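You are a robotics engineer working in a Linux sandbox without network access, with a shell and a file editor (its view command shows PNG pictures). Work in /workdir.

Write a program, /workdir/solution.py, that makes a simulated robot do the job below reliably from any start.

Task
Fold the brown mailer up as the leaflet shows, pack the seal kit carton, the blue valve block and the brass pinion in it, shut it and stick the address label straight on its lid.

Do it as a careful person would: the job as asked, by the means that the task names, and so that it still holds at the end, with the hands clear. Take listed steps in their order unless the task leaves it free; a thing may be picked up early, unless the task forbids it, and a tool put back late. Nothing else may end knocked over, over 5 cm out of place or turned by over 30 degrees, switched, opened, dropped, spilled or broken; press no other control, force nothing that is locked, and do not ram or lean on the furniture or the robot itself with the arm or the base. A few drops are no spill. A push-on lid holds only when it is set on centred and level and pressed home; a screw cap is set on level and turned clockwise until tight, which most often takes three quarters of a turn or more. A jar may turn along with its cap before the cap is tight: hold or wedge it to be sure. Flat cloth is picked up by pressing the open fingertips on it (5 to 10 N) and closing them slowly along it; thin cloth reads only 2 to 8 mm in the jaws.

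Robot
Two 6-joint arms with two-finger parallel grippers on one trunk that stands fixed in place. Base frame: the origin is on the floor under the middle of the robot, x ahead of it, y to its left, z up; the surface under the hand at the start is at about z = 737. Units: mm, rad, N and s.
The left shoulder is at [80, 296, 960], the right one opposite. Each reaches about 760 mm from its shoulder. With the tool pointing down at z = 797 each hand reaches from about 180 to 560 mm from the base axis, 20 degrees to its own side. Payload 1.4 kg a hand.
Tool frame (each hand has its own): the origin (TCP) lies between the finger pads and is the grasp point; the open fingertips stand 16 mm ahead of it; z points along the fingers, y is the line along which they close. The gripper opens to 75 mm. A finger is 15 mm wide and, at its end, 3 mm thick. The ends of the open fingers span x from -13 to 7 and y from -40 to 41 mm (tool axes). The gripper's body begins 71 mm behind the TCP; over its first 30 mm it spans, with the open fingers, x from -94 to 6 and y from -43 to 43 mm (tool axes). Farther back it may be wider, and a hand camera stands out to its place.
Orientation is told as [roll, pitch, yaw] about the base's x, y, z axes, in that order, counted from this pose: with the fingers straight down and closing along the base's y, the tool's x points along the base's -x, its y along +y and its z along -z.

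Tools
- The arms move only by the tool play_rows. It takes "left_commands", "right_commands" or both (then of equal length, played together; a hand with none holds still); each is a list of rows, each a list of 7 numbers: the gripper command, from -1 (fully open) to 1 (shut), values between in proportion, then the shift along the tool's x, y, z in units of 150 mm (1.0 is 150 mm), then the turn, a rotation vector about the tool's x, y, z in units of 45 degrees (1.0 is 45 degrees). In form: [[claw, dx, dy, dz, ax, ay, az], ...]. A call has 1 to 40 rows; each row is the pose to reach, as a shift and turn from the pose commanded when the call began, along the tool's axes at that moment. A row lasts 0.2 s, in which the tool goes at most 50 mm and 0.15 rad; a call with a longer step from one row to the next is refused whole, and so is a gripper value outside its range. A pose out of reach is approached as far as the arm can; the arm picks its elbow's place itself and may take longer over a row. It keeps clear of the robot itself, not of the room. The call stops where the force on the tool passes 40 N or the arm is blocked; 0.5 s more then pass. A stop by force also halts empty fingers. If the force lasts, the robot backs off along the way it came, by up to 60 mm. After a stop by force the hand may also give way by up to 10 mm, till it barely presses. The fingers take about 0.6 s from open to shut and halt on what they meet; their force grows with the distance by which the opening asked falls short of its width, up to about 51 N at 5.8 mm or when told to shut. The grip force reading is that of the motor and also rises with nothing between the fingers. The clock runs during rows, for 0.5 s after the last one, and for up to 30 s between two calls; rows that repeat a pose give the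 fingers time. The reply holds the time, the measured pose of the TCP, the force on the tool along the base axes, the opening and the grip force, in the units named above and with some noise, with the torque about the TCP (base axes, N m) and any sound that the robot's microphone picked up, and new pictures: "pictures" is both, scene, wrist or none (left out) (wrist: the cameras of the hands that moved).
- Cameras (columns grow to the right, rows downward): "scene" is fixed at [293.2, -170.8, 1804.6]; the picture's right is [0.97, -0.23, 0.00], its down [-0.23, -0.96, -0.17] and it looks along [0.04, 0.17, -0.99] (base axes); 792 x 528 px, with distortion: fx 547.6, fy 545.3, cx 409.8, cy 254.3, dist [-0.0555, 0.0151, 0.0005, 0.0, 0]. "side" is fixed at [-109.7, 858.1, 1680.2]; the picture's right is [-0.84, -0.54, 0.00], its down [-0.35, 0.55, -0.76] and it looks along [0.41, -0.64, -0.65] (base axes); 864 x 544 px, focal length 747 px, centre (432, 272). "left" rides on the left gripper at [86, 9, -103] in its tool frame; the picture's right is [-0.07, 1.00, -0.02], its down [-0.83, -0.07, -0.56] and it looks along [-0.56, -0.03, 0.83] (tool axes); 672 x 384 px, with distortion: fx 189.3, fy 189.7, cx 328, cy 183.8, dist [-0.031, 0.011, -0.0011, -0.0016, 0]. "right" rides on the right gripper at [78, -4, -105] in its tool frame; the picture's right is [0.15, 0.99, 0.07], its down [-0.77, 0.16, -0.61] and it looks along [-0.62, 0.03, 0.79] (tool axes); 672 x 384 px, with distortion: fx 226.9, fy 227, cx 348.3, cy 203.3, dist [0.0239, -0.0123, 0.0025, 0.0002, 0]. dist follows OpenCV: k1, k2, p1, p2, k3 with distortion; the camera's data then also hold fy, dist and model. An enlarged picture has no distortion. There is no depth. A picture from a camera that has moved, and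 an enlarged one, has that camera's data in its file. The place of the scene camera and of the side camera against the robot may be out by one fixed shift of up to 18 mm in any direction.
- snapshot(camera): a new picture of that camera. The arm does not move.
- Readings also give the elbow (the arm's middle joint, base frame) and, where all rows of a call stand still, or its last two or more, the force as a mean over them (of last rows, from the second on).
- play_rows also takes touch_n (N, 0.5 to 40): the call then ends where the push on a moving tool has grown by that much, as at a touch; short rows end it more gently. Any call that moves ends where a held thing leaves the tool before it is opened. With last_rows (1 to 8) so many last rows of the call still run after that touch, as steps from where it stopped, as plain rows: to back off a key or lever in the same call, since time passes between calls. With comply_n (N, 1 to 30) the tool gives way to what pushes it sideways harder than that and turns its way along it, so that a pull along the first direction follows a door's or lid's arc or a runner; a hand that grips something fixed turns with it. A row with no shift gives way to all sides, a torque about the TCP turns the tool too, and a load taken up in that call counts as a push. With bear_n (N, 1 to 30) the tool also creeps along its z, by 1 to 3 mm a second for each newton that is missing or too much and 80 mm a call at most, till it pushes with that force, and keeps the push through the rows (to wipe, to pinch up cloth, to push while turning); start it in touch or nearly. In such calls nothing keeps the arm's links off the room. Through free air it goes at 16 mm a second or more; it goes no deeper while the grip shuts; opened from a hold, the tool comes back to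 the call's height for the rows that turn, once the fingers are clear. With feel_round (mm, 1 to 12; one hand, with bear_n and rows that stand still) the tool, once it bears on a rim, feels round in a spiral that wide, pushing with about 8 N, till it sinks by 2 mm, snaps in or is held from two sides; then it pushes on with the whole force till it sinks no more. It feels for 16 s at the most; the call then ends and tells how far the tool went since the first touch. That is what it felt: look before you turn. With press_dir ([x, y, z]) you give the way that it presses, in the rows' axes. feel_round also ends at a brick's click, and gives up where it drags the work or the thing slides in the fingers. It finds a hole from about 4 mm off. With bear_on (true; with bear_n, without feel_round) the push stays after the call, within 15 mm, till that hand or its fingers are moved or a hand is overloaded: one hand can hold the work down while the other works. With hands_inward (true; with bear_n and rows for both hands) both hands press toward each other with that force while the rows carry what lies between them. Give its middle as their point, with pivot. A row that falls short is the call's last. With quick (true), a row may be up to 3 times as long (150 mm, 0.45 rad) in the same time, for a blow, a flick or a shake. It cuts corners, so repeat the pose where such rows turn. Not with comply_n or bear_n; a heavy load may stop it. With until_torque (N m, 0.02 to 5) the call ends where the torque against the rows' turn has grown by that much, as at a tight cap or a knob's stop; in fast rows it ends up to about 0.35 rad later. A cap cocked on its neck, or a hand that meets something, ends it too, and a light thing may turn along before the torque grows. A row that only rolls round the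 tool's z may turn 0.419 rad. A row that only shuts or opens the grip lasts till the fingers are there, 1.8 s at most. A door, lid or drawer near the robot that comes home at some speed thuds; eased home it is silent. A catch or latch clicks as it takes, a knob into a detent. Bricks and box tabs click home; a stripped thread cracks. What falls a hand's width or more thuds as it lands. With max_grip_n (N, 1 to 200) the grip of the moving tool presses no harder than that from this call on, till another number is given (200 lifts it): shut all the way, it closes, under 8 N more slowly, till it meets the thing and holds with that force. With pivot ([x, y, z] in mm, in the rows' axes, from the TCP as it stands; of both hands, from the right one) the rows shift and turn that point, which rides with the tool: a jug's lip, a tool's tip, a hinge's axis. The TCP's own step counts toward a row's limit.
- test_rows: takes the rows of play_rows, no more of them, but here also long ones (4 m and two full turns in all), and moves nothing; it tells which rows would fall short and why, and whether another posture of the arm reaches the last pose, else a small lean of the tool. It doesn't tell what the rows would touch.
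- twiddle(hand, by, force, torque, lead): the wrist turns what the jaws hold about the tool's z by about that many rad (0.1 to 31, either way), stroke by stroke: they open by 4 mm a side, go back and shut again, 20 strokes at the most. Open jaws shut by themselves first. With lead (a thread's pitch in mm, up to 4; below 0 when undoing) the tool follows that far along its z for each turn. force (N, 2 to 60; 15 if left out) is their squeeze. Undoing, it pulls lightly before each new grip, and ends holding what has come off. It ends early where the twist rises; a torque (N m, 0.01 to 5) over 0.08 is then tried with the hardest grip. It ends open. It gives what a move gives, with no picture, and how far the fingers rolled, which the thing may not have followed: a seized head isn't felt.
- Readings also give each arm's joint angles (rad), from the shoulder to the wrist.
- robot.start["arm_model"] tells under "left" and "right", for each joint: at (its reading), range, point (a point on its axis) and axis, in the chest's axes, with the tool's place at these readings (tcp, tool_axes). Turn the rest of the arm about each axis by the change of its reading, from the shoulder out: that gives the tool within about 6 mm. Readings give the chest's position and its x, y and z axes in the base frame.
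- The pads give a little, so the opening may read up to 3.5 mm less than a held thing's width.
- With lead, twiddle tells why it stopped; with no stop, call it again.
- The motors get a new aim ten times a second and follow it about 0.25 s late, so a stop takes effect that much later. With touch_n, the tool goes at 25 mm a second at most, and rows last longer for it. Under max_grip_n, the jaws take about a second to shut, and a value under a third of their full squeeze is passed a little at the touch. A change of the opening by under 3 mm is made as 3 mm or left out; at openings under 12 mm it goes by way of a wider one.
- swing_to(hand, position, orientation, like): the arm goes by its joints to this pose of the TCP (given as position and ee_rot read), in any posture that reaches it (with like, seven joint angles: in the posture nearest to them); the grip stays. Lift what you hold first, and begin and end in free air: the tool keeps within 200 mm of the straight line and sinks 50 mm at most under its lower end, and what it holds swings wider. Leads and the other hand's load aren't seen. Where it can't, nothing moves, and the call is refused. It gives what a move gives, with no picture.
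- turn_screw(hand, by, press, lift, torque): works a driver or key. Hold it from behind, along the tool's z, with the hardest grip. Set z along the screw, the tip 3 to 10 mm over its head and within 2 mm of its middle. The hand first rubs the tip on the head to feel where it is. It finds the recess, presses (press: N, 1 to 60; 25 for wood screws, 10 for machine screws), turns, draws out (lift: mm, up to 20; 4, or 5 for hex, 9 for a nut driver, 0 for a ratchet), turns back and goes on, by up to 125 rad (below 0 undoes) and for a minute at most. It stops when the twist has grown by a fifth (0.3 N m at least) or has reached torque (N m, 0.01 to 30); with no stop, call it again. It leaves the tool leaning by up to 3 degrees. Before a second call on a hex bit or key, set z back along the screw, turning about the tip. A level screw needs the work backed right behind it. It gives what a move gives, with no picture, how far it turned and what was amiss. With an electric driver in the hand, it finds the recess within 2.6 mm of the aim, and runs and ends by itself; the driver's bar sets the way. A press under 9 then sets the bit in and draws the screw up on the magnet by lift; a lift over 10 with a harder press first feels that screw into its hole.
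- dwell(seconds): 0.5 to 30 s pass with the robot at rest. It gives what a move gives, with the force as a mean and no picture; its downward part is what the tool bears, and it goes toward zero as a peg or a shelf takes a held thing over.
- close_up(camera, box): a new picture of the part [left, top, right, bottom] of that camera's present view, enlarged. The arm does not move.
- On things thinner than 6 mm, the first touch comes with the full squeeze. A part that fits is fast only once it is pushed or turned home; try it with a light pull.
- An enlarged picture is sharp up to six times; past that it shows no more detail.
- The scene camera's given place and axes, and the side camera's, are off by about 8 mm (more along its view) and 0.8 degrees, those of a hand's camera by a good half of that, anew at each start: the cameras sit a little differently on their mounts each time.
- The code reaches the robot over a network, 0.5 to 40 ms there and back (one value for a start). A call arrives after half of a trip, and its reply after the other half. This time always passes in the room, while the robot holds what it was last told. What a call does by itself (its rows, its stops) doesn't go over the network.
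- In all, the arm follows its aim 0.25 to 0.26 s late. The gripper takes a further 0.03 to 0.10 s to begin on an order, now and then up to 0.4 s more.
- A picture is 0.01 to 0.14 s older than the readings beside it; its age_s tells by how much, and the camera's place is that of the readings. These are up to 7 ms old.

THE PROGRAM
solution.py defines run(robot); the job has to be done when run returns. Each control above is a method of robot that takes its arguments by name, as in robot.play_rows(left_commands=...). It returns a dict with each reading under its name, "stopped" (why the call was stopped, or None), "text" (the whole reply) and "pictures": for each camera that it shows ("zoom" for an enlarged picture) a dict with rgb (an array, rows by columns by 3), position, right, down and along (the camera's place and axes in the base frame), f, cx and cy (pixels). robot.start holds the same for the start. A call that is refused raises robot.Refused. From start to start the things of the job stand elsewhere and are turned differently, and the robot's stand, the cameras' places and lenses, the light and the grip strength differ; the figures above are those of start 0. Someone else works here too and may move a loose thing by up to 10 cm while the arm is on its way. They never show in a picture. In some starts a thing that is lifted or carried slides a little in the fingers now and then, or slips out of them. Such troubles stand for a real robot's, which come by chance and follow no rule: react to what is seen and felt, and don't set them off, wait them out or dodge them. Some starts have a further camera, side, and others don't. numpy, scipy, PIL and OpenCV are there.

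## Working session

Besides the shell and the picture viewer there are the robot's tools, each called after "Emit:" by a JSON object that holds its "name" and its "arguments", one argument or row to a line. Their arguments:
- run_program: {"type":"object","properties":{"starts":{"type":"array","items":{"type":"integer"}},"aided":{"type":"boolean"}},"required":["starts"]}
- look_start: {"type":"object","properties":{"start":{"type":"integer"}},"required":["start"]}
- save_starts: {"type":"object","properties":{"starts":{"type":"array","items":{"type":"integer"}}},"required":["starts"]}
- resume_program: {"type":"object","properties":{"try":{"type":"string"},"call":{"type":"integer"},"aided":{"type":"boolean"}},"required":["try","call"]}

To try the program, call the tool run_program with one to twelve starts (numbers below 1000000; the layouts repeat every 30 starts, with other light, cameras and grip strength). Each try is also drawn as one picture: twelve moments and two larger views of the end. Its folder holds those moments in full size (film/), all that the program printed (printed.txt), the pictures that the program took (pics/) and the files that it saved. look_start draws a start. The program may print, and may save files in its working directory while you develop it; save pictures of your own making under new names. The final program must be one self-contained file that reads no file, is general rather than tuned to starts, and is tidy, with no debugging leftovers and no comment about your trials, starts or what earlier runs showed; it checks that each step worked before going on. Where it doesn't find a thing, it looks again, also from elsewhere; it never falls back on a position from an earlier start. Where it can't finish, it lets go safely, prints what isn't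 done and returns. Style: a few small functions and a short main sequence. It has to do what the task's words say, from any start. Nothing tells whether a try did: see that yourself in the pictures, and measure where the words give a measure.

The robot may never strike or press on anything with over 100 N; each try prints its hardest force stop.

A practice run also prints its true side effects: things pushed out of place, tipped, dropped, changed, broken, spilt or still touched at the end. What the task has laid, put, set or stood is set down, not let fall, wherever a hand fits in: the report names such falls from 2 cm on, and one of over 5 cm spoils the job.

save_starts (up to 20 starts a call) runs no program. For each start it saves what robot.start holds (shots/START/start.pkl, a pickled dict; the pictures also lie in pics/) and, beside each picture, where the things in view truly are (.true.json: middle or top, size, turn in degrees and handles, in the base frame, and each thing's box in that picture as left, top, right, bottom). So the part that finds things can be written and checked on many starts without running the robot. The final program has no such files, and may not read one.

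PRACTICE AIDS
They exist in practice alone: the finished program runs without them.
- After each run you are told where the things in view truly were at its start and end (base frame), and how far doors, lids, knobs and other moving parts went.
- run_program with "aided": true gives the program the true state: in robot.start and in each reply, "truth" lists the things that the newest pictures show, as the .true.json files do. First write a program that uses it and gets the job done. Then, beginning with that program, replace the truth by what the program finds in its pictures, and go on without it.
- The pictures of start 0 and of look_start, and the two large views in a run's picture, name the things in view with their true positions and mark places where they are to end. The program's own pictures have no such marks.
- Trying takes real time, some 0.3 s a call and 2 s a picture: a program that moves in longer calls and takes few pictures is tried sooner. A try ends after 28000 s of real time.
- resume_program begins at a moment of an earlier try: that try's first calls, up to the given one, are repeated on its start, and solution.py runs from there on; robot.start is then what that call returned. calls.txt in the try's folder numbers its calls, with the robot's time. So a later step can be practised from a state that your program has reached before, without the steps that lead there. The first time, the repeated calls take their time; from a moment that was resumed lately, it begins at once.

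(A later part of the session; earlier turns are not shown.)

Emit:
{"name": "run_program", "arguments": {
  "starts": [231,232,233,234,235,236,237,238,239,246,247,248]
}}

```text
start 231: the program ran to its end; ended at 893 s after 509 calls; force stops 0; side effects: none; picture: runs/100_start231/film.png
truly, at the start (base frame, mm): brown mailer middle [265.0, 191.0, 736.0], turned -111.0 degrees; seal kit carton middle [384.0, 546.0, 742.0], turned -26.0 degrees; brown mailer inside top [269.0, 190.0, 738.0], turned -111.0 degrees; blue valve block middle [125.0, 603.0, 743.0], turned 21.0 degrees; brass pinion middle [259.0, 638.0, 743.0], turned -5.0 degrees; address label middle [359.0, -210.0, 810.0], turned -84.0 degrees; brown mailer right back ear middle [311.0, 29.0, 736.0], turned to 0.0 degrees (shut 90.0, open 0.0); brown mailer right wall top middle [199.0, 19.0, 736.0], turned to 0.0 degrees (shut 90.0, open 0.0); brown mailer right outer wall middle [213.0, 56.0, 736.0], turned to -0.0 degrees (shut 90.0, open 0.0); brown mailer right inner wall middle [185.0, -18.0, 736.0], turned to 0.0 degrees (shut 90.0, open 0.0); brown mailer right lid wing middle [412.0, 2.0, 736.0], turned to 0.0 degrees (shut 90.0, open 0.0); brown mailer left inner wall middle [345.0, 401.0, 736.0], turned to 0.0 degrees (shut 90.0, open 0.0); brown mailer left wall top middle [331.0, 364.0, 736.0], turned to 0.0 degrees (shut 90.0, open 0.0); brown mailer back wall middle [361.0, 155.0, 736.0], turned to -0.0 degrees (shut 90.0, open 0.0); brown mailer left outer wall middle [317.0, 327.0, 736.0], turned to 0.0 degrees (shut 90.0, open 0.0); brown mailer left front ear middle [218.0, 354.0, 736.0], turned to -0.0 degrees (shut 90.0, open 0.0)
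truly, at the end (base frame, mm): brown mailer middle [462.0, 41.0, 736.0], turned -81.0 degrees; seal kit carton middle [466.0, -2.0, 745.0], turned 10.0 degrees; brown mailer inside top [466.0, 42.0, 738.0], turned -81.0 degrees; blue valve block middle [458.0, 92.0, 746.0], turned 8.0 degrees; brass pinion middle [453.0, 52.0, 746.0], turned -56.0 degrees; address label middle [465.0, 22.0, 809.0], turned -81.0 degrees
truly, parts that move: brown mailer right back ear turns from 90 (shut) to 0 (open) degrees: 0 at the start, 0 to 155.6 on the way, 89.6 at the end; brown mailer right wall top turns from 90 (shut) to 0 (open) degrees: 0 at the start, -1.8 to 99.5 on the way, 80.3 at the end; brown mailer right outer wall turns from 90 (shut) to 0 (open) degrees: -0 at the start, -7.6 to 90.3 on the way, 89.7 at the end; brown mailer right inner wall turns from 90 (shut) to 0 (open) degrees: 0 at the start, -1.3 to 103.4 on the way, 99.1 at the end; brown mailer right lid wing turns from 90 (shut) to 0 (open) degrees: 0 at the start, 0 to 172 on the way, 103.1 at the end; brown mailer left inner wall turns from 90 (shut) to 0 (open) degrees: 0 at the start, -0.8 to 111.8 on the way, 98.7 at the end; brown mailer left wall top turns from 90 (shut) to 0 (open) degrees: 0 at the start, -1.4 to 91.7 on the way, 80.6 at the end; brown mailer back wall turns from 90 (shut) to 0 (open) degrees: -0 at the start, -0 to 91.1 on the way, 91 at the end

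start 232: the program ran to its end; ended at 732 s after 440 calls; force stops 0; side effects: none; picture: runs/100_start232/film.png
truly, at the start (base frame, mm): brown mailer middle [347.0, -32.0, 747.0], turned -74.0 degrees; seal kit carton middle [377.0, 300.0, 754.0], turned 3.0 degrees; brown mailer inside top [351.0, -31.0, 749.0], turned -74.0 degrees; blue valve block middle [545.0, 286.0, 753.0], turned 140.0 degrees; brass pinion middle [531.0, 369.0, 754.0], turned -157.0 degrees; address label middle [533.0, -412.0, 821.0], turned -88.0 degrees; brown mailer front wall middle [248.0, -60.0, 747.0], turned to 0.0 degrees (shut 90.0, open 0.0); brown mailer left front ear middle [213.0, 71.0, 747.0], turned to -0.0 degrees (shut 90.0, open 0.0); brown mailer right front ear middle [285.0, -190.0, 747.0], turned to -0.0 degrees (shut 90.0, open 0.0); brown mailer left outer wall middle [308.0, 107.0, 747.0], turned to 0.0 degrees (shut 90.0, open 0.0); brown mailer right outer wall middle [386.0, -172.0, 747.0], turned to -0.0 degrees (shut 90.0, open 0.0); brown mailer back wall middle [447.0, -5.0, 747.0], turned to -0.0 degrees (shut 90.0, open 0.0); brown mailer left wall top middle [298.0, 146.0, 747.0], turned to 0.0 degrees (shut 90.0, open 0.0); brown mailer right wall top middle [397.0, -210.0, 747.0], turned to 0.0 degrees (shut 90.0, open 0.0); brown mailer left back ear middle [409.0, 125.0, 747.0], turned to 0.0 degrees (shut 90.0, open 0.0); brown mailer left inner wall middle [287.0, 184.0, 747.0], turned to 0.0 degrees (shut 90.0, open 0.0)
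truly, at the end (base frame, mm): brown mailer middle [415.0, 23.0, 747.0], turned -82.0 degrees; brown mailer inside top [419.0, 24.0, 749.0], turned -82.0 degrees; blue valve block middle [411.0, 75.0, 756.0], turned -174.0 degrees; brass pinion middle [399.0, 37.0, 757.0], turned -179.0 degrees; address label middle [419.0, 3.0, 820.0], turned -82.0 degrees
truly, parts that move: brown mailer front wall turns from 90 (shut) to 0 (open) degrees: 0 at the start, 0 to 150.8 on the way, 89.3 at the end; brown mailer left front ear turns from 90 (shut) to 0 (open) degrees: -0 at the start, -43.2 to 157 on the way, 89.6 at the end; brown mailer right front ear turns from 90 (shut) to 0 (open) degrees: -0 at the start, -43.2 to 158.9 on the way, 89.6 at the end; brown mailer left outer wall turns from 90 (shut) to 0 (open) degrees: 0 at the start, -5.6 to 90.3 on the way, 89.7 at the end; brown mailer right outer wall turns from 90 (shut) to 0 (open) degrees: -0 at the start, -6 to 90.3 on the way, 89.7 at the end; brown mailer back wall turns from 90 (shut) to 0 (open) degrees: -0 at the start, -0 to 91.1 on the way, 91 at the end; brown mailer left wall top turns from 90 (shut) to 0 (open) degrees: 0 at the start, -1.3 to 98.2 on the way, 81.3 at the end; brown mailer right wall top turns from 90 (shut) to 0 (open) degrees: 0 at the start, -1.1 to 99.1 on the way, 82.7 at the end

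start 233: the program ran to its end; ended at 757 s after 455 calls; force stops 0; side effects: none; picture: runs/100_start233/film.png
truly, at the start (base frame, mm): brown mailer middle [398.0, 85.0, 741.0], turned -74.0 degrees; seal kit carton middle [375.0, 445.0, 748.0], turned -70.0 degrees; brown mailer inside top [402.0, 86.0, 742.0], turned -74.0 degrees; blue valve block middle [726.0, 424.0, 747.0], turned 169.0 degrees; brass pinion middle [438.0, 317.0, 748.0], turned -149.0 degrees; address label middle [338.0, -362.0, 814.0], turned -127.0 degrees; brown mailer right front ear middle [338.0, -73.0, 741.0], turned to -0.0 degrees (shut 90.0, open 0.0); brown mailer front wall middle [299.0, 56.0, 741.0], turned to 0.0 degrees (shut 90.0, open 0.0); brown mailer left inner wall middle [336.0, 300.0, 741.0], turned to 0.0 degrees (shut 90.0, open 0.0); brown mailer left wall top middle [347.0, 263.0, 741.0], turned to 0.0 degrees (shut 90.0, open 0.0); brown mailer left front ear middle [263.0, 187.0, 741.0], turned to -0.0 degrees (shut 90.0, open 0.0); brown mailer left outer wall middle [358.0, 224.0, 741.0], turned to 0.0 degrees (shut 90.0, open 0.0); brown mailer right outer wall middle [438.0, -54.0, 741.0], turned to -0.0 degrees (shut 90.0, open 0.0); brown mailer right wall top middle [449.0, -93.0, 741.0], turned to 0.0 degrees (shut 90.0, open 0.0); brown mailer right inner wall middle [460.0, -130.0, 741.0], turned to 0.0 degrees (shut 90.0, open 0.0); brown mailer left back ear middle [458.0, 243.0, 741.0], turned to 0.0 degrees (shut 90.0, open 0.0)
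truly, at the end (base frame, mm): brown mailer middle [430.0, 23.0, 741.0], turned -84.0 degrees; seal kit carton middle [433.0, -21.0, 751.0], turned 6.0 degrees; brown mailer inside top [434.0, 23.0, 742.0], turned -84.0 degrees; blue valve block middle [430.0, 71.0, 750.0], turned -174.0 degrees; brass pinion middle [423.0, 32.0, 751.0], turned -180.0 degrees; address label middle [432.0, 1.0, 813.0], turned -84.0 degrees; label feeder middle [366.0, -383.0, 777.0], turned -127.0 degrees
truly, parts that move: brown mailer right front ear turns from 90 (shut) to 0 (open) degrees: -0 at the start, -32.1 to 158.2 on the way, 89.6 at the end; brown mailer front wall turns from 90 (shut) to 0 (open) degrees: 0 at the start, 0 to 148.1 on the way, 89.3 at the end; brown mailer left inner wall turns from 90 (shut) to 0 (open) degrees: 0 at the start, -0.5 to 105.1 on the way, 98.1 at the end; brown mailer left wall top turns from 90 (shut) to 0 (open) degrees: 0 at the start, -0.9 to 98.1 on the way, 81.3 at the end; brown mailer left front ear turns from 90 (shut) to 0 (open) degrees: -0 at the start, -32.4 to 157.8 on the way, 89.6 at the end; brown mailer left outer wall turns from 90 (shut) to 0 (open) degrees: 0 at the start, -4.7 to 90.3 on the way, 89.7 at the end; brown mailer right outer wall turns from 90 (shut) to 0 (open) degrees: -0 at the start, -6.3 to 90.2 on the way, 89.7 at the end; brown mailer right wall top turns from 90 (shut) to 0 (open) degrees: 0 at the start, -1.3 to 99 on the way, 82.6 at the end

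start 234: the program ran to its end; ended at 191 s after 112 calls; force stops 0; side effects: none; picture: runs/100_start234/film.png
truly, at the start (base frame, mm): brown mailer middle [428.0, 63.0, 742.0], turned -15.0 degrees; seal kit carton middle [248.0, 508.0, 749.0], turned 9.0 degrees; brown mailer inside top [429.0, 66.0, 743.0], turned -15.0 degrees; blue valve block middle [430.0, 522.0, 748.0], turned 170.0 degrees; brass pinion middle [283.0, 397.0, 748.0], turned 88.0 degrees; address label middle [339.0, -269.0, 815.0], turned -96.0 degrees; label feeder middle [374.0, -272.0, 778.0], turned -96.0 degrees; brown mailer front wall middle [401.0, -37.0, 742.0], turned to 0.0 degrees (shut 90.0, open 0.0); brown mailer left front ear middle [271.0, 0.0, 742.0], turned to -0.0 degrees (shut 90.0, open 0.0); brown mailer right front ear middle [532.0, -71.0, 742.0], turned to -0.0 degrees (shut 90.0, open 0.0); brown mailer left lid wing middle [362.0, 293.0, 742.0], turned to 0.0 degrees (shut 90.0, open 0.0)
truly, at the end (base frame, mm): brown mailer middle [216.0, 61.0, 742.0], turned -70.0 degrees; seal kit carton middle [383.0, 442.0, 749.0], turned 25.0 degrees; brown mailer inside top [220.0, 63.0, 744.0], turned -70.0 degrees; blue valve block middle [430.0, 522.0, 748.0], turned 170.0 degrees; brass pinion middle [283.0, 397.0, 748.0], turned 88.0 degrees; address label middle [339.0, -269.0, 815.0], turned -96.0 degrees; brown mailer left inner wall middle [141.0, 272.0, 742.0], turned to 0.0 degrees (shut 90.0, open 0.0); brown mailer left wall top middle [154.0, 235.0, 742.0], turned to -0.0 degrees (shut 90.0, open 0.0); brown mailer left outer wall middle [168.0, 198.0, 742.0], turned to 0.0 degrees (shut 90.0, open 0.0); brown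 mailer left front ear middle [75.0, 154.0, 742.0], turned to 0.1 degrees (shut 90.0, open 0.0)
truly, parts that move: brown mailer front wall turns from 90 (shut) to 0 (open) degrees: 0 at the start, 0 to 0 on the way, 0 at the end; brown mailer left front ear turns from 90 (shut) to 0 (open) degrees: -0 at the start, -0 to 0.1 on the way, 0.1 at the end; brown mailer right front ear turns from 90 (shut) to 0 (open) degrees: -0 at the start, -0 to 0.1 on the way, 0 at the end; brown mailer left lid wing turns from 90 (shut) to 0 (open) degrees: 0 at the start, 0 to 0.1 on the way, 0.1 at the end; brown mailer back wall turns from 90 (shut) to 0 (open) degrees: -0 at the start, -0 to -0 on the way, -0 at the end; brown mailer lid turns from 90 (shut) to 0 (open) degrees: 0 at the start, 0 to 0 on the way, 0 at the end; brown mailer left back ear turns from 90 (shut) to 0 (open) degrees: 0 at the start, 0 to 0 on the way, 0 at the end; brown mailer left outer wall turns from 90 (shut) to 0 (open) degrees: 0 at the start, 0 to 0 on the way, 0 at the end
Stopped: the mailer is not to be seen as it should be. Not done: lay the blank out, raise the front wall, bend the front wall, fold the left front ear, fold the right front ear, fold the right back ear, fold the left back ear, roll the left wall, roll the right wall, pack the carton, pack the block, pack the pinion, shut the lid, stick the label on, rub the label down, check the label.

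start 235: the program ran to its end; ended at 830 s after 490 calls; force stops 0; side effects: none; picture: runs/100_start235/film.png
truly, at the start (base frame, mm): brown mailer middle [455.0, 52.0, 743.0], turned -53.0 degrees; seal kit carton middle [393.0, 482.0, 750.0], turned 174.0 degrees; brown mailer inside top [458.0, 55.0, 744.0], turned -53.0 degrees; blue valve block middle [523.0, 348.0, 749.0], turned -155.0 degrees; brass pinion middle [237.0, 346.0, 749.0], turned -28.0 degrees; address label middle [424.0, -456.0, 816.0], turned -89.0 degrees; brown mailer left inner wall middle [320.0, 231.0, 743.0], turned to 0.0 degrees (shut 90.0, open 0.0); brown mailer left wall top middle [343.0, 200.0, 743.0], turned to 0.0 degrees (shut 90.0, open 0.0); brown mailer left outer wall middle [367.0, 168.0, 743.0], turned to 0.0 degrees (shut 90.0, open 0.0); brown mailer left front ear middle [292.0, 99.0, 743.0], turned to -0.0 degrees (shut 90.0, open 0.0); brown mailer left back ear middle [454.0, 221.0, 743.0], turned to 0.0 degrees (shut 90.0, open 0.0); label feeder middle [459.0, -456.0, 779.0], turned -89.0 degrees; brown mailer left lid wing middle [543.0, 275.0, 743.0], turned to 0.0 degrees (shut 90.0, open 0.0); brown mailer front wall middle [373.0, -10.0, 743.0], turned to 0.0 degrees (shut 90.0, open 0.0); brown mailer back wall middle [537.0, 115.0, 743.0], turned to -0.0 degrees (shut 90.0, open 0.0); brown mailer lid middle [618.0, 176.0, 743.0], turned to -0.0 degrees (shut 90.0, open 0.0)
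truly, at the end (base frame, mm): brown mailer middle [414.0, 22.0, 743.0], turned -75.0 degrees; seal kit carton middle [426.0, -21.0, 753.0], turned -164.0 degrees; brown mailer inside top [418.0, 23.0, 744.0], turned -75.0 degrees; blue valve block middle [404.0, 69.0, 752.0], turned -166.0 degrees; brass pinion middle [414.0, 26.0, 752.0], turned -17.0 degrees; address label middle [417.0, 1.0, 816.0], turned -74.0 degrees
truly, parts that move: brown mailer left inner wall turns from 90 (shut) to 0 (open) degrees: 0 at the start, -1 to 103.4 on the way, 98.2 at the end; brown mailer left wall top turns from 90 (shut) to 0 (open) degrees: 0 at the start, -1.3 to 98.1 on the way, 81.2 at the end; brown mailer left outer wall turns from 90 (shut) to 0 (open) degrees: 0 at the start, -5.7 to 90.1 on the way, 89.7 at the end; brown mailer left front ear turns from 90 (shut) to 0 (open) degrees: -0 at the start, -34.9 to 159.4 on the way, 89.6 at the end; brown mailer left back ear turns from 90 (shut) to 0 (open) degrees: 0 at the start, 0 to 157.9 on the way, 89.6 at the end; brown mailer left lid wing turns from 90 (shut) to 0 (open) degrees: 0 at the start, 0 to 172 on the way, 103.1 at the end; brown mailer front wall turns from 90 (shut) to 0 (open) degrees: 0 at the start, 0 to 148.6 on the way, 89.3 at the end; brown mailer back wall turns from 90 (shut) to 0 (open) degrees: -0 at the start, -0.2 to 91.1 on the way, 91 at the end

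start 236: the program ran to its end; ended at 865 s after 507 calls; force stops 0; side effects: none; picture: runs/100_start236/film.png
truly, at the start (base frame, mm): brown mailer middle [433.0, -78.0, 737.0], turned -120.0 degrees; seal kit carton middle [518.0, 272.0, 743.0], turned -140.0 degrees; brown mailer inside top [436.0, -80.0, 738.0], turned -120.0 degrees; blue valve block middle [701.0, 46.0, 743.0], turned -153.0 degrees; brass pinion middle [405.0, 202.0, 744.0], turned -98.0 degrees; address label middle [463.0, -495.0, 810.0], turned -114.0 degrees; brown mailer right outer wall middle [361.0, -204.0, 737.0], turned to -0.0 degrees (shut 90.0, open 0.0); brown mailer right wall top middle [341.0, -238.0, 737.0], turned to 0.0 degrees (shut 90.0, open 0.0); brown mailer right inner wall middle [321.0, -272.0, 737.0], turned to 0.0 degrees (shut 90.0, open 0.0); brown mailer right front ear middle [277.0, -144.0, 737.0], turned to -0.0 degrees (shut 90.0, open 0.0); brown mailer right back ear middle [454.0, -246.0, 737.0], turned to 0.0 degrees (shut 90.0, open 0.0); brown mailer front wall middle [344.0, -27.0, 737.0], turned to 0.0 degrees (shut 90.0, open 0.0); brown mailer back wall middle [522.0, -129.0, 737.0], turned to -0.0 degrees (shut 90.0, open 0.0); brown mailer right lid wing middle [549.0, -288.0, 737.0], turned to 0.0 degrees (shut 90.0, open 0.0); brown mailer lid middle [610.0, -180.0, 737.0], turned to -0.0 degrees (shut 90.0, open 0.0); brown mailer left outer wall middle [505.0, 48.0, 737.0], turned to 0.0 degrees (shut 90.0, open 0.0)
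truly, at the end (base frame, mm): brown mailer middle [415.0, 2.0, 737.0], turned -86.0 degrees; seal kit carton middle [423.0, -42.0, 746.0], turned -176.0 degrees; brown mailer inside top [419.0, 2.0, 738.0], turned -86.0 degrees; blue valve block middle [410.0, 51.0, 746.0], turned -176.0 degrees; brass pinion middle [406.0, 14.0, 747.0], turned -117.0 degrees; address label middle [417.0, -19.0, 810.0], turned -87.0 degrees
truly, parts that move: brown mailer right outer wall turns from 90 (shut) to 0 (open) degrees: -0 at the start, -7.3 to 90.3 on the way, 89.7 at the end; brown mailer right wall top turns from 90 (shut) to 0 (open) degrees: 0 at the start, -1.7 to 99.3 on the way, 80.3 at the end; brown mailer right inner wall turns from 90 (shut) to 0 (open) degrees: 0 at the start, -1.2 to 103.2 on the way, 99 at the end; brown mailer right front ear turns from 90 (shut) to 0 (open) degrees: -0 at the start, -36.9 to 157.1 on the way, 89.6 at the end; brown mailer right back ear turns from 90 (shut) to 0 (open) degrees: 0 at the start, 0 to 156.5 on the way, 89.6 at the end; brown mailer front wall turns from 90 (shut) to 0 (open) degrees: 0 at the start, 0 to 149.1 on the way, 89.3 at the end; brown mailer back wall turns from 90 (shut) to 0 (open) degrees: -0 at the start, -0.1 to 91.1 on the way, 91 at the end; brown mailer right lid wing turns from 90 (shut) to 0 (open) degrees: 0 at the start, 0 to 172 on the way, 103.1 at the end

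start 237: the program ran to its end; ended at 870 s after 529 calls; force stops 0; side effects: none; picture: runs/100_start237/film.png
truly, at the start (base frame, mm): brown mailer middle [357.0, -125.0, 750.0], turned -108.0 degrees; seal kit carton middle [558.0, 311.0, 756.0], turned 155.0 degrees; brown mailer inside top [361.0, -127.0, 751.0], turned -108.0 degrees; blue valve block middle [375.0, 172.0, 757.0], turned -75.0 degrees; brass pinion middle [493.0, 224.0, 757.0], turned 25.0 degrees; address label middle [273.0, -517.0, 823.0], turned -86.0 degrees; brown mailer left front ear middle [303.0, 35.0, 750.0], turned to -0.0 degrees (shut 90.0, open 0.0); brown mailer front wall middle [259.0, -93.0, 750.0], turned to 0.0 degrees (shut 90.0, open 0.0); brown mailer left inner wall middle [428.0, 87.0, 750.0], turned to 0.0 degrees (shut 90.0, open 0.0); brown mailer left wall top middle [415.0, 50.0, 750.0], turned to 0.0 degrees (shut 90.0, open 0.0); brown mailer left outer wall middle [403.0, 12.0, 750.0], turned to 0.0 degrees (shut 90.0, open 0.0); brown mailer right front ear middle [218.0, -221.0, 750.0], turned to -0.0 degrees (shut 90.0, open 0.0); brown mailer right outer wall middle [311.0, -263.0, 750.0], turned to -0.0 degrees (shut 90.0, open 0.0); brown mailer back wall middle [455.0, -158.0, 750.0], turned to -0.0 degrees (shut 90.0, open 0.0); brown mailer right wall top middle [298.0, -301.0, 750.0], turned to 0.0 degrees (shut 90.0, open 0.0); brown mailer right back ear middle [411.0, -286.0, 750.0], turned to 0.0 degrees (shut 90.0, open 0.0)
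truly, at the end (base frame, mm): brown mailer middle [434.0, -21.0, 750.0], turned -75.0 degrees; seal kit carton middle [448.0, -61.0, 759.0], turned -165.0 degrees; brown mailer inside top [438.0, -20.0, 751.0], turned -75.0 degrees; blue valve block middle [420.0, 29.0, 760.0], turned 14.0 degrees; brass pinion middle [423.0, -10.0, 760.0], turned -23.0 degrees; address label middle [439.0, -42.0, 822.0], turned -75.0 degrees; label feeder middle [308.0, -515.0, 786.0], turned -86.0 degrees
truly, parts that move: brown mailer left front ear turns from 90 (shut) to 0 (open) degrees: -0 at the start, -37.1 to 157.4 on the way, 89.6 at the end; brown mailer front wall turns from 90 (shut) to 0 (open) degrees: 0 at the start, 0 to 149.2 on the way, 89.3 at the end; brown mailer left inner wall turns from 90 (shut) to 0 (open) degrees: 0 at the start, -0.7 to 106.8 on the way, 98.2 at the end; brown mailer left wall top turns from 90 (shut) to 0 (open) degrees: 0 at the start, -1.1 to 98.1 on the way, 81.2 at the end; brown mailer left outer wall turns from 90 (shut) to 0 (open) degrees: 0 at the start, -5.9 to 90.2 on the way, 89.7 at the end; brown mailer right front ear turns from 90 (shut) to 0 (open) degrees: -0 at the start, -37.2 to 156.9 on the way, 89.6 at the end; brown mailer right outer wall turns from 90 (shut) to 0 (open) degrees: -0 at the start, -6.7 to 90.3 on the way, 89.7 at the end; brown mailer back wall turns from 90 (shut) to 0 (open) degrees: -0 at the start, -0 to 91.1 on the way, 91 at the end

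start 238: the program ran to its end; ended at 774 s after 462 calls; force stops 0; side effects: none; picture: runs/100_start238/film.png
truly, at the start (base frame, mm): brown mailer middle [322.0, -18.0, 736.0], turned -126.0 degrees; seal kit carton middle [499.0, 335.0, 742.0], turned 21.0 degrees; brown mailer inside top [325.0, -20.0, 737.0], turned -126.0 degrees; blue valve block middle [346.0, 431.0, 743.0], turned -49.0 degrees; brass pinion middle [396.0, 256.0, 742.0], turned 153.0 degrees; address label middle [338.0, -348.0, 809.0], turned -103.0 degrees; brown mailer back wall middle [406.0, -78.0, 736.0], turned to -0.0 degrees (shut 90.0, open 0.0); brown mailer right outer wall middle [237.0, -136.0, 736.0], turned to -0.0 degrees (shut 90.0, open 0.0); brown mailer right back ear middle [326.0, -187.0, 736.0], turned to 0.0 degrees (shut 90.0, open 0.0); brown mailer front wall middle [238.0, 42.0, 736.0], turned to 0.0 degrees (shut 90.0, open 0.0); brown mailer right wall top middle [214.0, -168.0, 736.0], turned to 0.0 degrees (shut 90.0, open 0.0); brown mailer right front ear middle [160.0, -68.0, 736.0], turned to -0.0 degrees (shut 90.0, open 0.0); brown mailer left front ear middle [318.0, 151.0, 736.0], turned to -0.0 degrees (shut 90.0, open 0.0); brown mailer right inner wall middle [191.0, -200.0, 736.0], turned to 0.0 degrees (shut 90.0, open 0.0); brown mailer lid middle [488.0, -137.0, 736.0], turned to -0.0 degrees (shut 90.0, open 0.0); brown mailer right lid wing middle [416.0, -239.0, 736.0], turned to 0.0 degrees (shut 90.0, open 0.0)
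truly, at the end (base frame, mm): brown mailer middle [443.0, 22.0, 736.0], turned -86.0 degrees; seal kit carton middle [448.0, -23.0, 745.0], turned 5.0 degrees; blue valve block middle [438.0, 71.0, 746.0], turned 4.0 degrees; brass pinion middle [437.0, 33.0, 745.0], turned 139.0 degrees; address label middle [449.0, -2.0, 809.0], turned -87.0 degrees
truly, parts that move: brown mailer back wall turns from 90 (shut) to 0 (open) degrees: -0 at the start, -0 to 91.1 on the way, 90.9 at the end; brown mailer right outer wall turns from 90 (shut) to 0 (open) degrees: -0 at the start, -5.2 to 90.3 on the way, 89.6 at the end; brown mailer right back ear turns from 90 (shut) to 0 (open) degrees: 0 at the start, 0 to 155.9 on the way, 89.6 at the end; brown mailer front wall turns from 90 (shut) to 0 (open) degrees: 0 at the start, 0 to 149.6 on the way, 89.3 at the end; brown mailer right wall top turns from 90 (shut) to 0 (open) degrees: 0 at the start, -0.8 to 99.4 on the way, 85.8 at the end; brown mailer right front ear turns from 90 (shut) to 0 (open) degrees: -0 at the start, -39.1 to 157 on the way, 89.6 at the end; brown mailer left front ear turns from 90 (shut) to 0 (open) degrees: -0 at the start, -39.2 to 160.5 on the way, 89.6 at the end; brown mailer right inner wall turns from 90 (shut) to 0 (open) degrees: 0 at the start, -0.4 to 108.2 on the way, 93.6 at the end

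start 239: the program ran to its end; ended at 790 s after 477 calls; force stops 0; side effects: none; picture: runs/100_start239/film.png
truly, at the start (base frame, mm): brown mailer middle [333.0, -107.0, 744.0], turned -100.0 degrees; seal kit carton middle [384.0, 313.0, 752.0], turned -161.0 degrees; brown mailer inside top [337.0, -107.0, 746.0], turned -100.0 degrees; blue valve block middle [525.0, 216.0, 751.0], turned 70.0 degrees; brass pinion middle [414.0, 175.0, 751.0], turned -143.0 degrees; address label middle [478.0, -460.0, 818.0], turned -129.0 degrees; brown mailer left inner wall middle [371.0, 114.0, 744.0], turned to 0.0 degrees (shut 90.0, open 0.0); brown mailer left wall top middle [364.0, 75.0, 744.0], turned to 0.0 degrees (shut 90.0, open 0.0); brown mailer left outer wall middle [357.0, 36.0, 744.0], turned to 0.0 degrees (shut 90.0, open 0.0); brown mailer left front ear middle [255.0, 44.0, 744.0], turned to -0.0 degrees (shut 90.0, open 0.0); brown mailer front wall middle [231.0, -89.0, 744.0], turned to 0.0 degrees (shut 90.0, open 0.0); brown mailer left back ear middle [456.0, 9.0, 744.0], turned to 0.0 degrees (shut 90.0, open 0.0); brown mailer right outer wall middle [308.0, -250.0, 744.0], turned to 0.0 degrees (shut 90.0, open 0.0); brown mailer back wall middle [434.0, -124.0, 744.0], turned to -0.0 degrees (shut 90.0, open 0.0); brown mailer right front ear middle [210.0, -223.0, 744.0], turned to 0.0 degrees (shut 90.0, open 0.0); brown mailer right wall top middle [301.0, -289.0, 744.0], turned to 0.0 degrees (shut 90.0, open 0.0)
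truly, at the end (base frame, mm): brown mailer middle [422.0, -5.0, 744.0], turned -83.0 degrees; seal kit carton middle [425.0, -47.0, 755.0], turned -173.0 degrees; brown mailer inside top [426.0, -5.0, 746.0], turned -83.0 degrees; blue valve block middle [422.0, 47.0, 754.0], turned 7.0 degrees; brass pinion middle [413.0, 11.0, 754.0], turned -162.0 degrees; address label middle [426.0, -28.0, 817.0], turned -84.0 degrees
truly, parts that move: brown mailer left inner wall turns from 90 (shut) to 0 (open) degrees: 0 at the start, -0.6 to 105 on the way, 97.8 at the end; brown mailer left wall top turns from 90 (shut) to 0 (open) degrees: 0 at the start, -1.2 to 98.8 on the way, 81.5 at the end; brown mailer left outer wall turns from 90 (shut) to 0 (open) degrees: 0 at the start, -5.2 to 90.1 on the way, 89.7 at the end; brown mailer left front ear turns from 90 (shut) to 0 (open) degrees: -0 at the start, -40 to 158.3 on the way, 89.6 at the end; brown mailer front wall turns from 90 (shut) to 0 (open) degrees: 0 at the start, 0 to 149.9 on the way, 89.3 at the end; brown mailer left back ear turns from 90 (shut) to 0 (open) degrees: 0 at the start, 0 to 156.5 on the way, 89.6 at the end; brown mailer right outer wall turns from 90 (shut) to 0 (open) degrees: 0 at the start, -7.5 to 90.3 on the way, 89.7 at the end; brown mailer back wall turns from 90 (shut) to 0 (open) degrees: -0 at the start, -0 to 91.1 on the way, 91 at the end

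start 246: the program ran to its end; ended at 790 s after 488 calls; force stops 1, the hardest at 40 N; side effects: none; picture: runs/100_start246/film.png
truly, at the start (base frame, mm): brown mailer middle [317.0, 80.0, 739.0], turned -114.0 degrees; seal kit carton middle [449.0, 458.0, 746.0], turned 51.0 degrees; brown mailer inside top [321.0, 78.0, 741.0], turned -114.0 degrees; blue valve block middle [573.0, 240.0, 746.0], turned 172.0 degrees; brass pinion middle [368.0, 377.0, 746.0], turned -91.0 degrees; address label middle [247.0, -403.0, 813.0], turned -108.0 degrees; brown mailer right outer wall middle [258.0, -52.0, 739.0], turned to -0.0 degrees (shut 90.0, open 0.0); brown mailer left front ear middle [280.0, 245.0, 739.0], turned to -0.0 degrees (shut 90.0, open 0.0); brown mailer right wall top middle [241.0, -89.0, 739.0], turned to 0.0 degrees (shut 90.0, open 0.0); brown mailer left outer wall middle [377.0, 212.0, 739.0], turned to 0.0 degrees (shut 90.0, open 0.0); brown mailer right front ear middle [169.0, -1.0, 739.0], turned to -0.0 degrees (shut 90.0, open 0.0); brown mailer right back ear middle [354.0, -85.0, 739.0], turned to 0.0 degrees (shut 90.0, open 0.0); brown mailer left wall top middle [393.0, 248.0, 739.0], turned to 0.0 degrees (shut 90.0, open 0.0); brown mailer right inner wall middle [225.0, -124.0, 739.0], turned to 0.0 degrees (shut 90.0, open 0.0); brown mailer left inner wall middle [409.0, 284.0, 739.0], turned to 0.0 degrees (shut 90.0, open 0.0); brown mailer front wall middle [224.0, 122.0, 739.0], turned to 0.0 degrees (shut 90.0, open 0.0)
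truly, at the end (base frame, mm): brown mailer middle [434.0, 26.0, 739.0], turned -82.0 degrees; seal kit carton middle [443.0, -16.0, 749.0], turned 8.0 degrees; blue valve block middle [429.0, 79.0, 749.0], turned -172.0 degrees; brass pinion middle [427.0, 34.0, 749.0], turned -149.0 degrees; address label middle [438.0, 6.0, 812.0], turned -82.0 degrees; label feeder middle [319.0, -415.0, 775.0], turned -130.0 degrees
truly, parts that move: brown mailer right outer wall turns from 90 (shut) to 0 (open) degrees: -0 at the start, -6 to 90.3 on the way, 89.7 at the end; brown mailer left front ear turns from 90 (shut) to 0 (open) degrees: -0 at the start, -45.5 to 157.9 on the way, 89.6 at the end; brown mailer right wall top turns from 90 (shut) to 0 (open) degrees: 0 at the start, -1.2 to 99.5 on the way, 80.5 at the end; brown mailer left outer wall turns from 90 (shut) to 0 (open) degrees: 0 at the start, -6.1 to 90.2 on the way, 89.7 at the end; brown mailer right front ear turns from 90 (shut) to 0 (open) degrees: -0 at the start, -45.4 to 154.9 on the way, 89.6 at the end; brown mailer right back ear turns from 90 (shut) to 0 (open) degrees: 0 at the start, 0 to 156.2 on the way, 89.6 at the end; brown mailer left wall top turns from 90 (shut) to 0 (open) degrees: 0 at the start, -1.2 to 89 on the way, 82 at the end; brown mailer right inner wall turns from 90 (shut) to 0 (open) degrees: 0 at the start, -0.7 to 106.1 on the way, 98.8 at the end

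start 247: the program ran to its end; ended at 794 s after 465 calls; force stops 0; side effects: none; picture: runs/100_start247/film.png
truly, at the start (base frame, mm): brown mailer middle [370.0, -35.0, 734.0], turned -100.0 degrees; seal kit carton middle [682.0, 190.0, 741.0], turned -86.0 degrees; brown mailer inside top [374.0, -36.0, 736.0], turned -100.0 degrees; blue valve block middle [361.0, 331.0, 740.0], turned 4.0 degrees; brass pinion middle [291.0, 307.0, 741.0], turned 102.0 degrees; address label middle [365.0, -475.0, 808.0], turned -114.0 degrees; brown mailer left inner wall middle [409.0, 185.0, 734.0], turned to 0.0 degrees (shut 90.0, open 0.0); brown mailer left wall top middle [402.0, 147.0, 734.0], turned to 0.0 degrees (shut 90.0, open 0.0); brown mailer left front ear middle [293.0, 115.0, 734.0], turned to -0.0 degrees (shut 90.0, open 0.0); brown mailer left outer wall middle [395.0, 107.0, 734.0], turned to 0.0 degrees (shut 90.0, open 0.0); brown mailer right outer wall middle [345.0, -178.0, 734.0], turned to -0.0 degrees (shut 90.0, open 0.0); brown mailer right front ear middle [246.0, -151.0, 734.0], turned to -0.0 degrees (shut 90.0, open 0.0); brown mailer front wall middle [269.0, -18.0, 734.0], turned to 0.0 degrees (shut 90.0, open 0.0); brown mailer right wall top middle [338.0, -217.0, 734.0], turned to 0.0 degrees (shut 90.0, open 0.0); brown mailer right back ear middle [447.0, -186.0, 734.0], turned to 0.0 degrees (shut 90.0, open 0.0); brown mailer back wall middle [471.0, -53.0, 734.0], turned to -0.0 degrees (shut 90.0, open 0.0)
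truly, at the end (base frame, mm): brown mailer middle [432.0, -23.0, 734.0], turned -92.0 degrees; seal kit carton middle [430.0, -68.0, 744.0], turned -2.0 degrees; blue valve block middle [431.0, 27.0, 743.0], turned -2.0 degrees; brass pinion middle [427.0, -11.0, 744.0], turned -7.0 degrees; address label middle [430.0, -42.0, 807.0], turned -91.0 degrees; label feeder middle [397.0, -490.0, 770.0], turned -114.0 degrees
truly, parts that move: brown mailer left inner wall turns from 90 (shut) to 0 (open) degrees: 0 at the start, -0.4 to 105.6 on the way, 98.2 at the end; brown mailer left wall top turns from 90 (shut) to 0 (open) degrees: 0 at the start, -1 to 98.4 on the way, 81.2 at the end; brown mailer left front ear turns from 90 (shut) to 0 (open) degrees: -0 at the start, -31.3 to 157.5 on the way, 89.6 at the end; brown mailer left outer wall turns from 90 (shut) to 0 (open) degrees: 0 at the start, -5.6 to 90.3 on the way, 89.7 at the end; brown mailer right outer wall turns from 90 (shut) to 0 (open) degrees: -0 at the start, -7.4 to 90.1 on the way, 89.7 at the end; brown mailer right front ear turns from 90 (shut) to 0 (open) degrees: -0 at the start, -31.1 to 160 on the way, 89.6 at the end; brown mailer front wall turns from 90 (shut) to 0 (open) degrees: 0 at the start, 0 to 148.5 on the way, 89.3 at the end; brown mailer right wall top turns from 90 (shut) to 0 (open) degrees: 0 at the start, -1.7 to 98.8 on the way, 81.6 at the end

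start 248: the program ran to its end; ended at 852 s after 490 calls; force stops 1, the hardest at 41 N; side effects: none; picture: runs/100_start248/film.png
truly, at the start (base frame, mm): brown mailer middle [347.0, 216.0, 741.0], turned -86.0 degrees; seal kit carton middle [601.0, 447.0, 747.0], turned 86.0 degrees; brown mailer inside top [351.0, 216.0, 742.0], turned -86.0 degrees; blue valve block middle [457.0, 568.0, 747.0], turned -110.0 degrees; brass pinion middle [258.0, 573.0, 747.0], turned 55.0 degrees; address label middle [633.0, -50.0, 814.0], turned -107.0 degrees; brown mailer right front ear middle [255.0, 73.0, 741.0], turned to -0.0 degrees (shut 90.0, open 0.0); brown mailer right outer wall middle [357.0, 71.0, 741.0], turned to -0.0 degrees (shut 90.0, open 0.0); brown mailer right wall top middle [360.0, 31.0, 741.0], turned to 0.0 degrees (shut 90.0, open 0.0); brown mailer right inner wall middle [363.0, -8.0, 741.0], turned to 0.0 degrees (shut 90.0, open 0.0); brown mailer left wall top middle [333.0, 400.0, 741.0], turned to 0.0 degrees (shut 90.0, open 0.0); brown mailer left front ear middle [235.0, 343.0, 741.0], turned to -0.0 degrees (shut 90.0, open 0.0); brown mailer left outer wall middle [336.0, 360.0, 741.0], turned to 0.0 degrees (shut 90.0, open 0.0); brown mailer left inner wall middle [330.0, 439.0, 741.0], turned to 0.0 degrees (shut 90.0, open 0.0); brown mailer front wall middle [244.0, 208.0, 741.0], turned to 0.0 degrees (shut 90.0, open 0.0); brown mailer left back ear middle [438.0, 358.0, 741.0], turned to 0.0 degrees (shut 90.0, open 0.0)
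truly, at the end (base frame, mm): brown mailer middle [427.0, 11.0, 741.0], turned -88.0 degrees; seal kit carton middle [433.0, -33.0, 750.0], turned 2.0 degrees; brown mailer inside top [431.0, 11.0, 742.0], turned -88.0 degrees; blue valve block middle [427.0, 59.0, 750.0], turned -178.0 degrees; brass pinion middle [423.0, 21.0, 750.0], turned -19.0 degrees; address label middle [432.0, -12.0, 813.0], turned -88.0 degrees
truly, parts that move: brown mailer right front ear turns from 90 (shut) to 0 (open) degrees: -0 at the start, -17.3 to 155.9 on the way, 89.6 at the end; brown mailer right outer wall turns from 90 (shut) to 0 (open) degrees: -0 at the start, -5.5 to 90.3 on the way, 89.7 at the end; brown mailer right wall top turns from 90 (shut) to 0 (open) degrees: 0 at the start, -0.9 to 99.2 on the way, 80 at the end; brown mailer right inner wall turns from 90 (shut) to 0 (open) degrees: 0 at the start, -0.5 to 108.2 on the way, 99.4 at the end; brown mailer left wall top turns from 90 (shut) to 0 (open) degrees: 0 at the start, -1.3 to 80.2 on the way, 77.6 at the end; brown mailer left front ear turns from 90 (shut) to 0 (open) degrees: -0 at the start, -15.4 to 158.5 on the way, 89.6 at the end; brown mailer left outer wall turns from 90 (shut) to 0 (open) degrees: 0 at the start, -6 to 90.1 on the way, 89.7 at the end; brown mailer left inner wall turns from 90 (shut) to 0 (open) degrees: 0 at the start, -0.8 to 113.3 on the way, 101.7 at the end
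```

```bash
cd /workdir; ls runs | tail -14; ls runs/100_start234 runs/100_start234/pics | head -80; cat runs/100_start234/printed.txt
```

```text
098_start780007
099_start217
100_start231
100_start232
100_start233
100_start234
100_start235
100_start236
100_start237
100_start238
100_start239
100_start246
100_start247
100_start248
runs/100_start234:
calls.txt
film
film.png
pics
printed.txt
solution.py

runs/100_start234/pics:
000_left.json
000_left.png
000_right.json
000_right.png
000_scene.json
000_scene.png
000_side.json
000_side.png
003_scene.json
003_scene.png
006_left.json
006_left.png
009_left.json
009_left.png
011_left.json
011_left.png
013_left.json
013_left.png
015_left.json
015_left.png
017_left.json
017_left.png
022_right.json
022_right.png
024_right.json
024_right.png
026_right.json
026_right.png
029_right.json
029_right.png
031_right.json
031_right.png
033_right.json
033_right.png
035_zoom.json
035_zoom.png
036_scene.json
036_scene.png
037_zoom.json
037_zoom.png
038_scene.json
038_scene.png
039_scene.json
039_scene.png
040_scene.json
040_scene.png
041_scene.json
041_scene.png
046_left.json
046_left.png
057_scene.json
057_scene.png
058_zoom.json
058_zoom.png
079_zoom.json
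079_zoom.png
080_scene.json
080_scene.png
081_zoom.json
081_zoom.png
098_zoom.json
098_zoom.png
099_scene.json
099_scene.png
100_zoom.json
100_zoom.png
119_zoom.json
119_zoom.png
120_scene.json
120_scene.png
121_zoom.json
Stopped: the mailer is not to be seen as it should be. Not done: lay the blank out, raise the front wall, bend the front wall, fold the left front ear, fold the right front ear, fold the right back ear, fold the left back ear, roll the left wall, roll the right wall, pack the carton, pack the block, pack the pinion, shut the lid, stick the label on, rub the label down, check the label.
```

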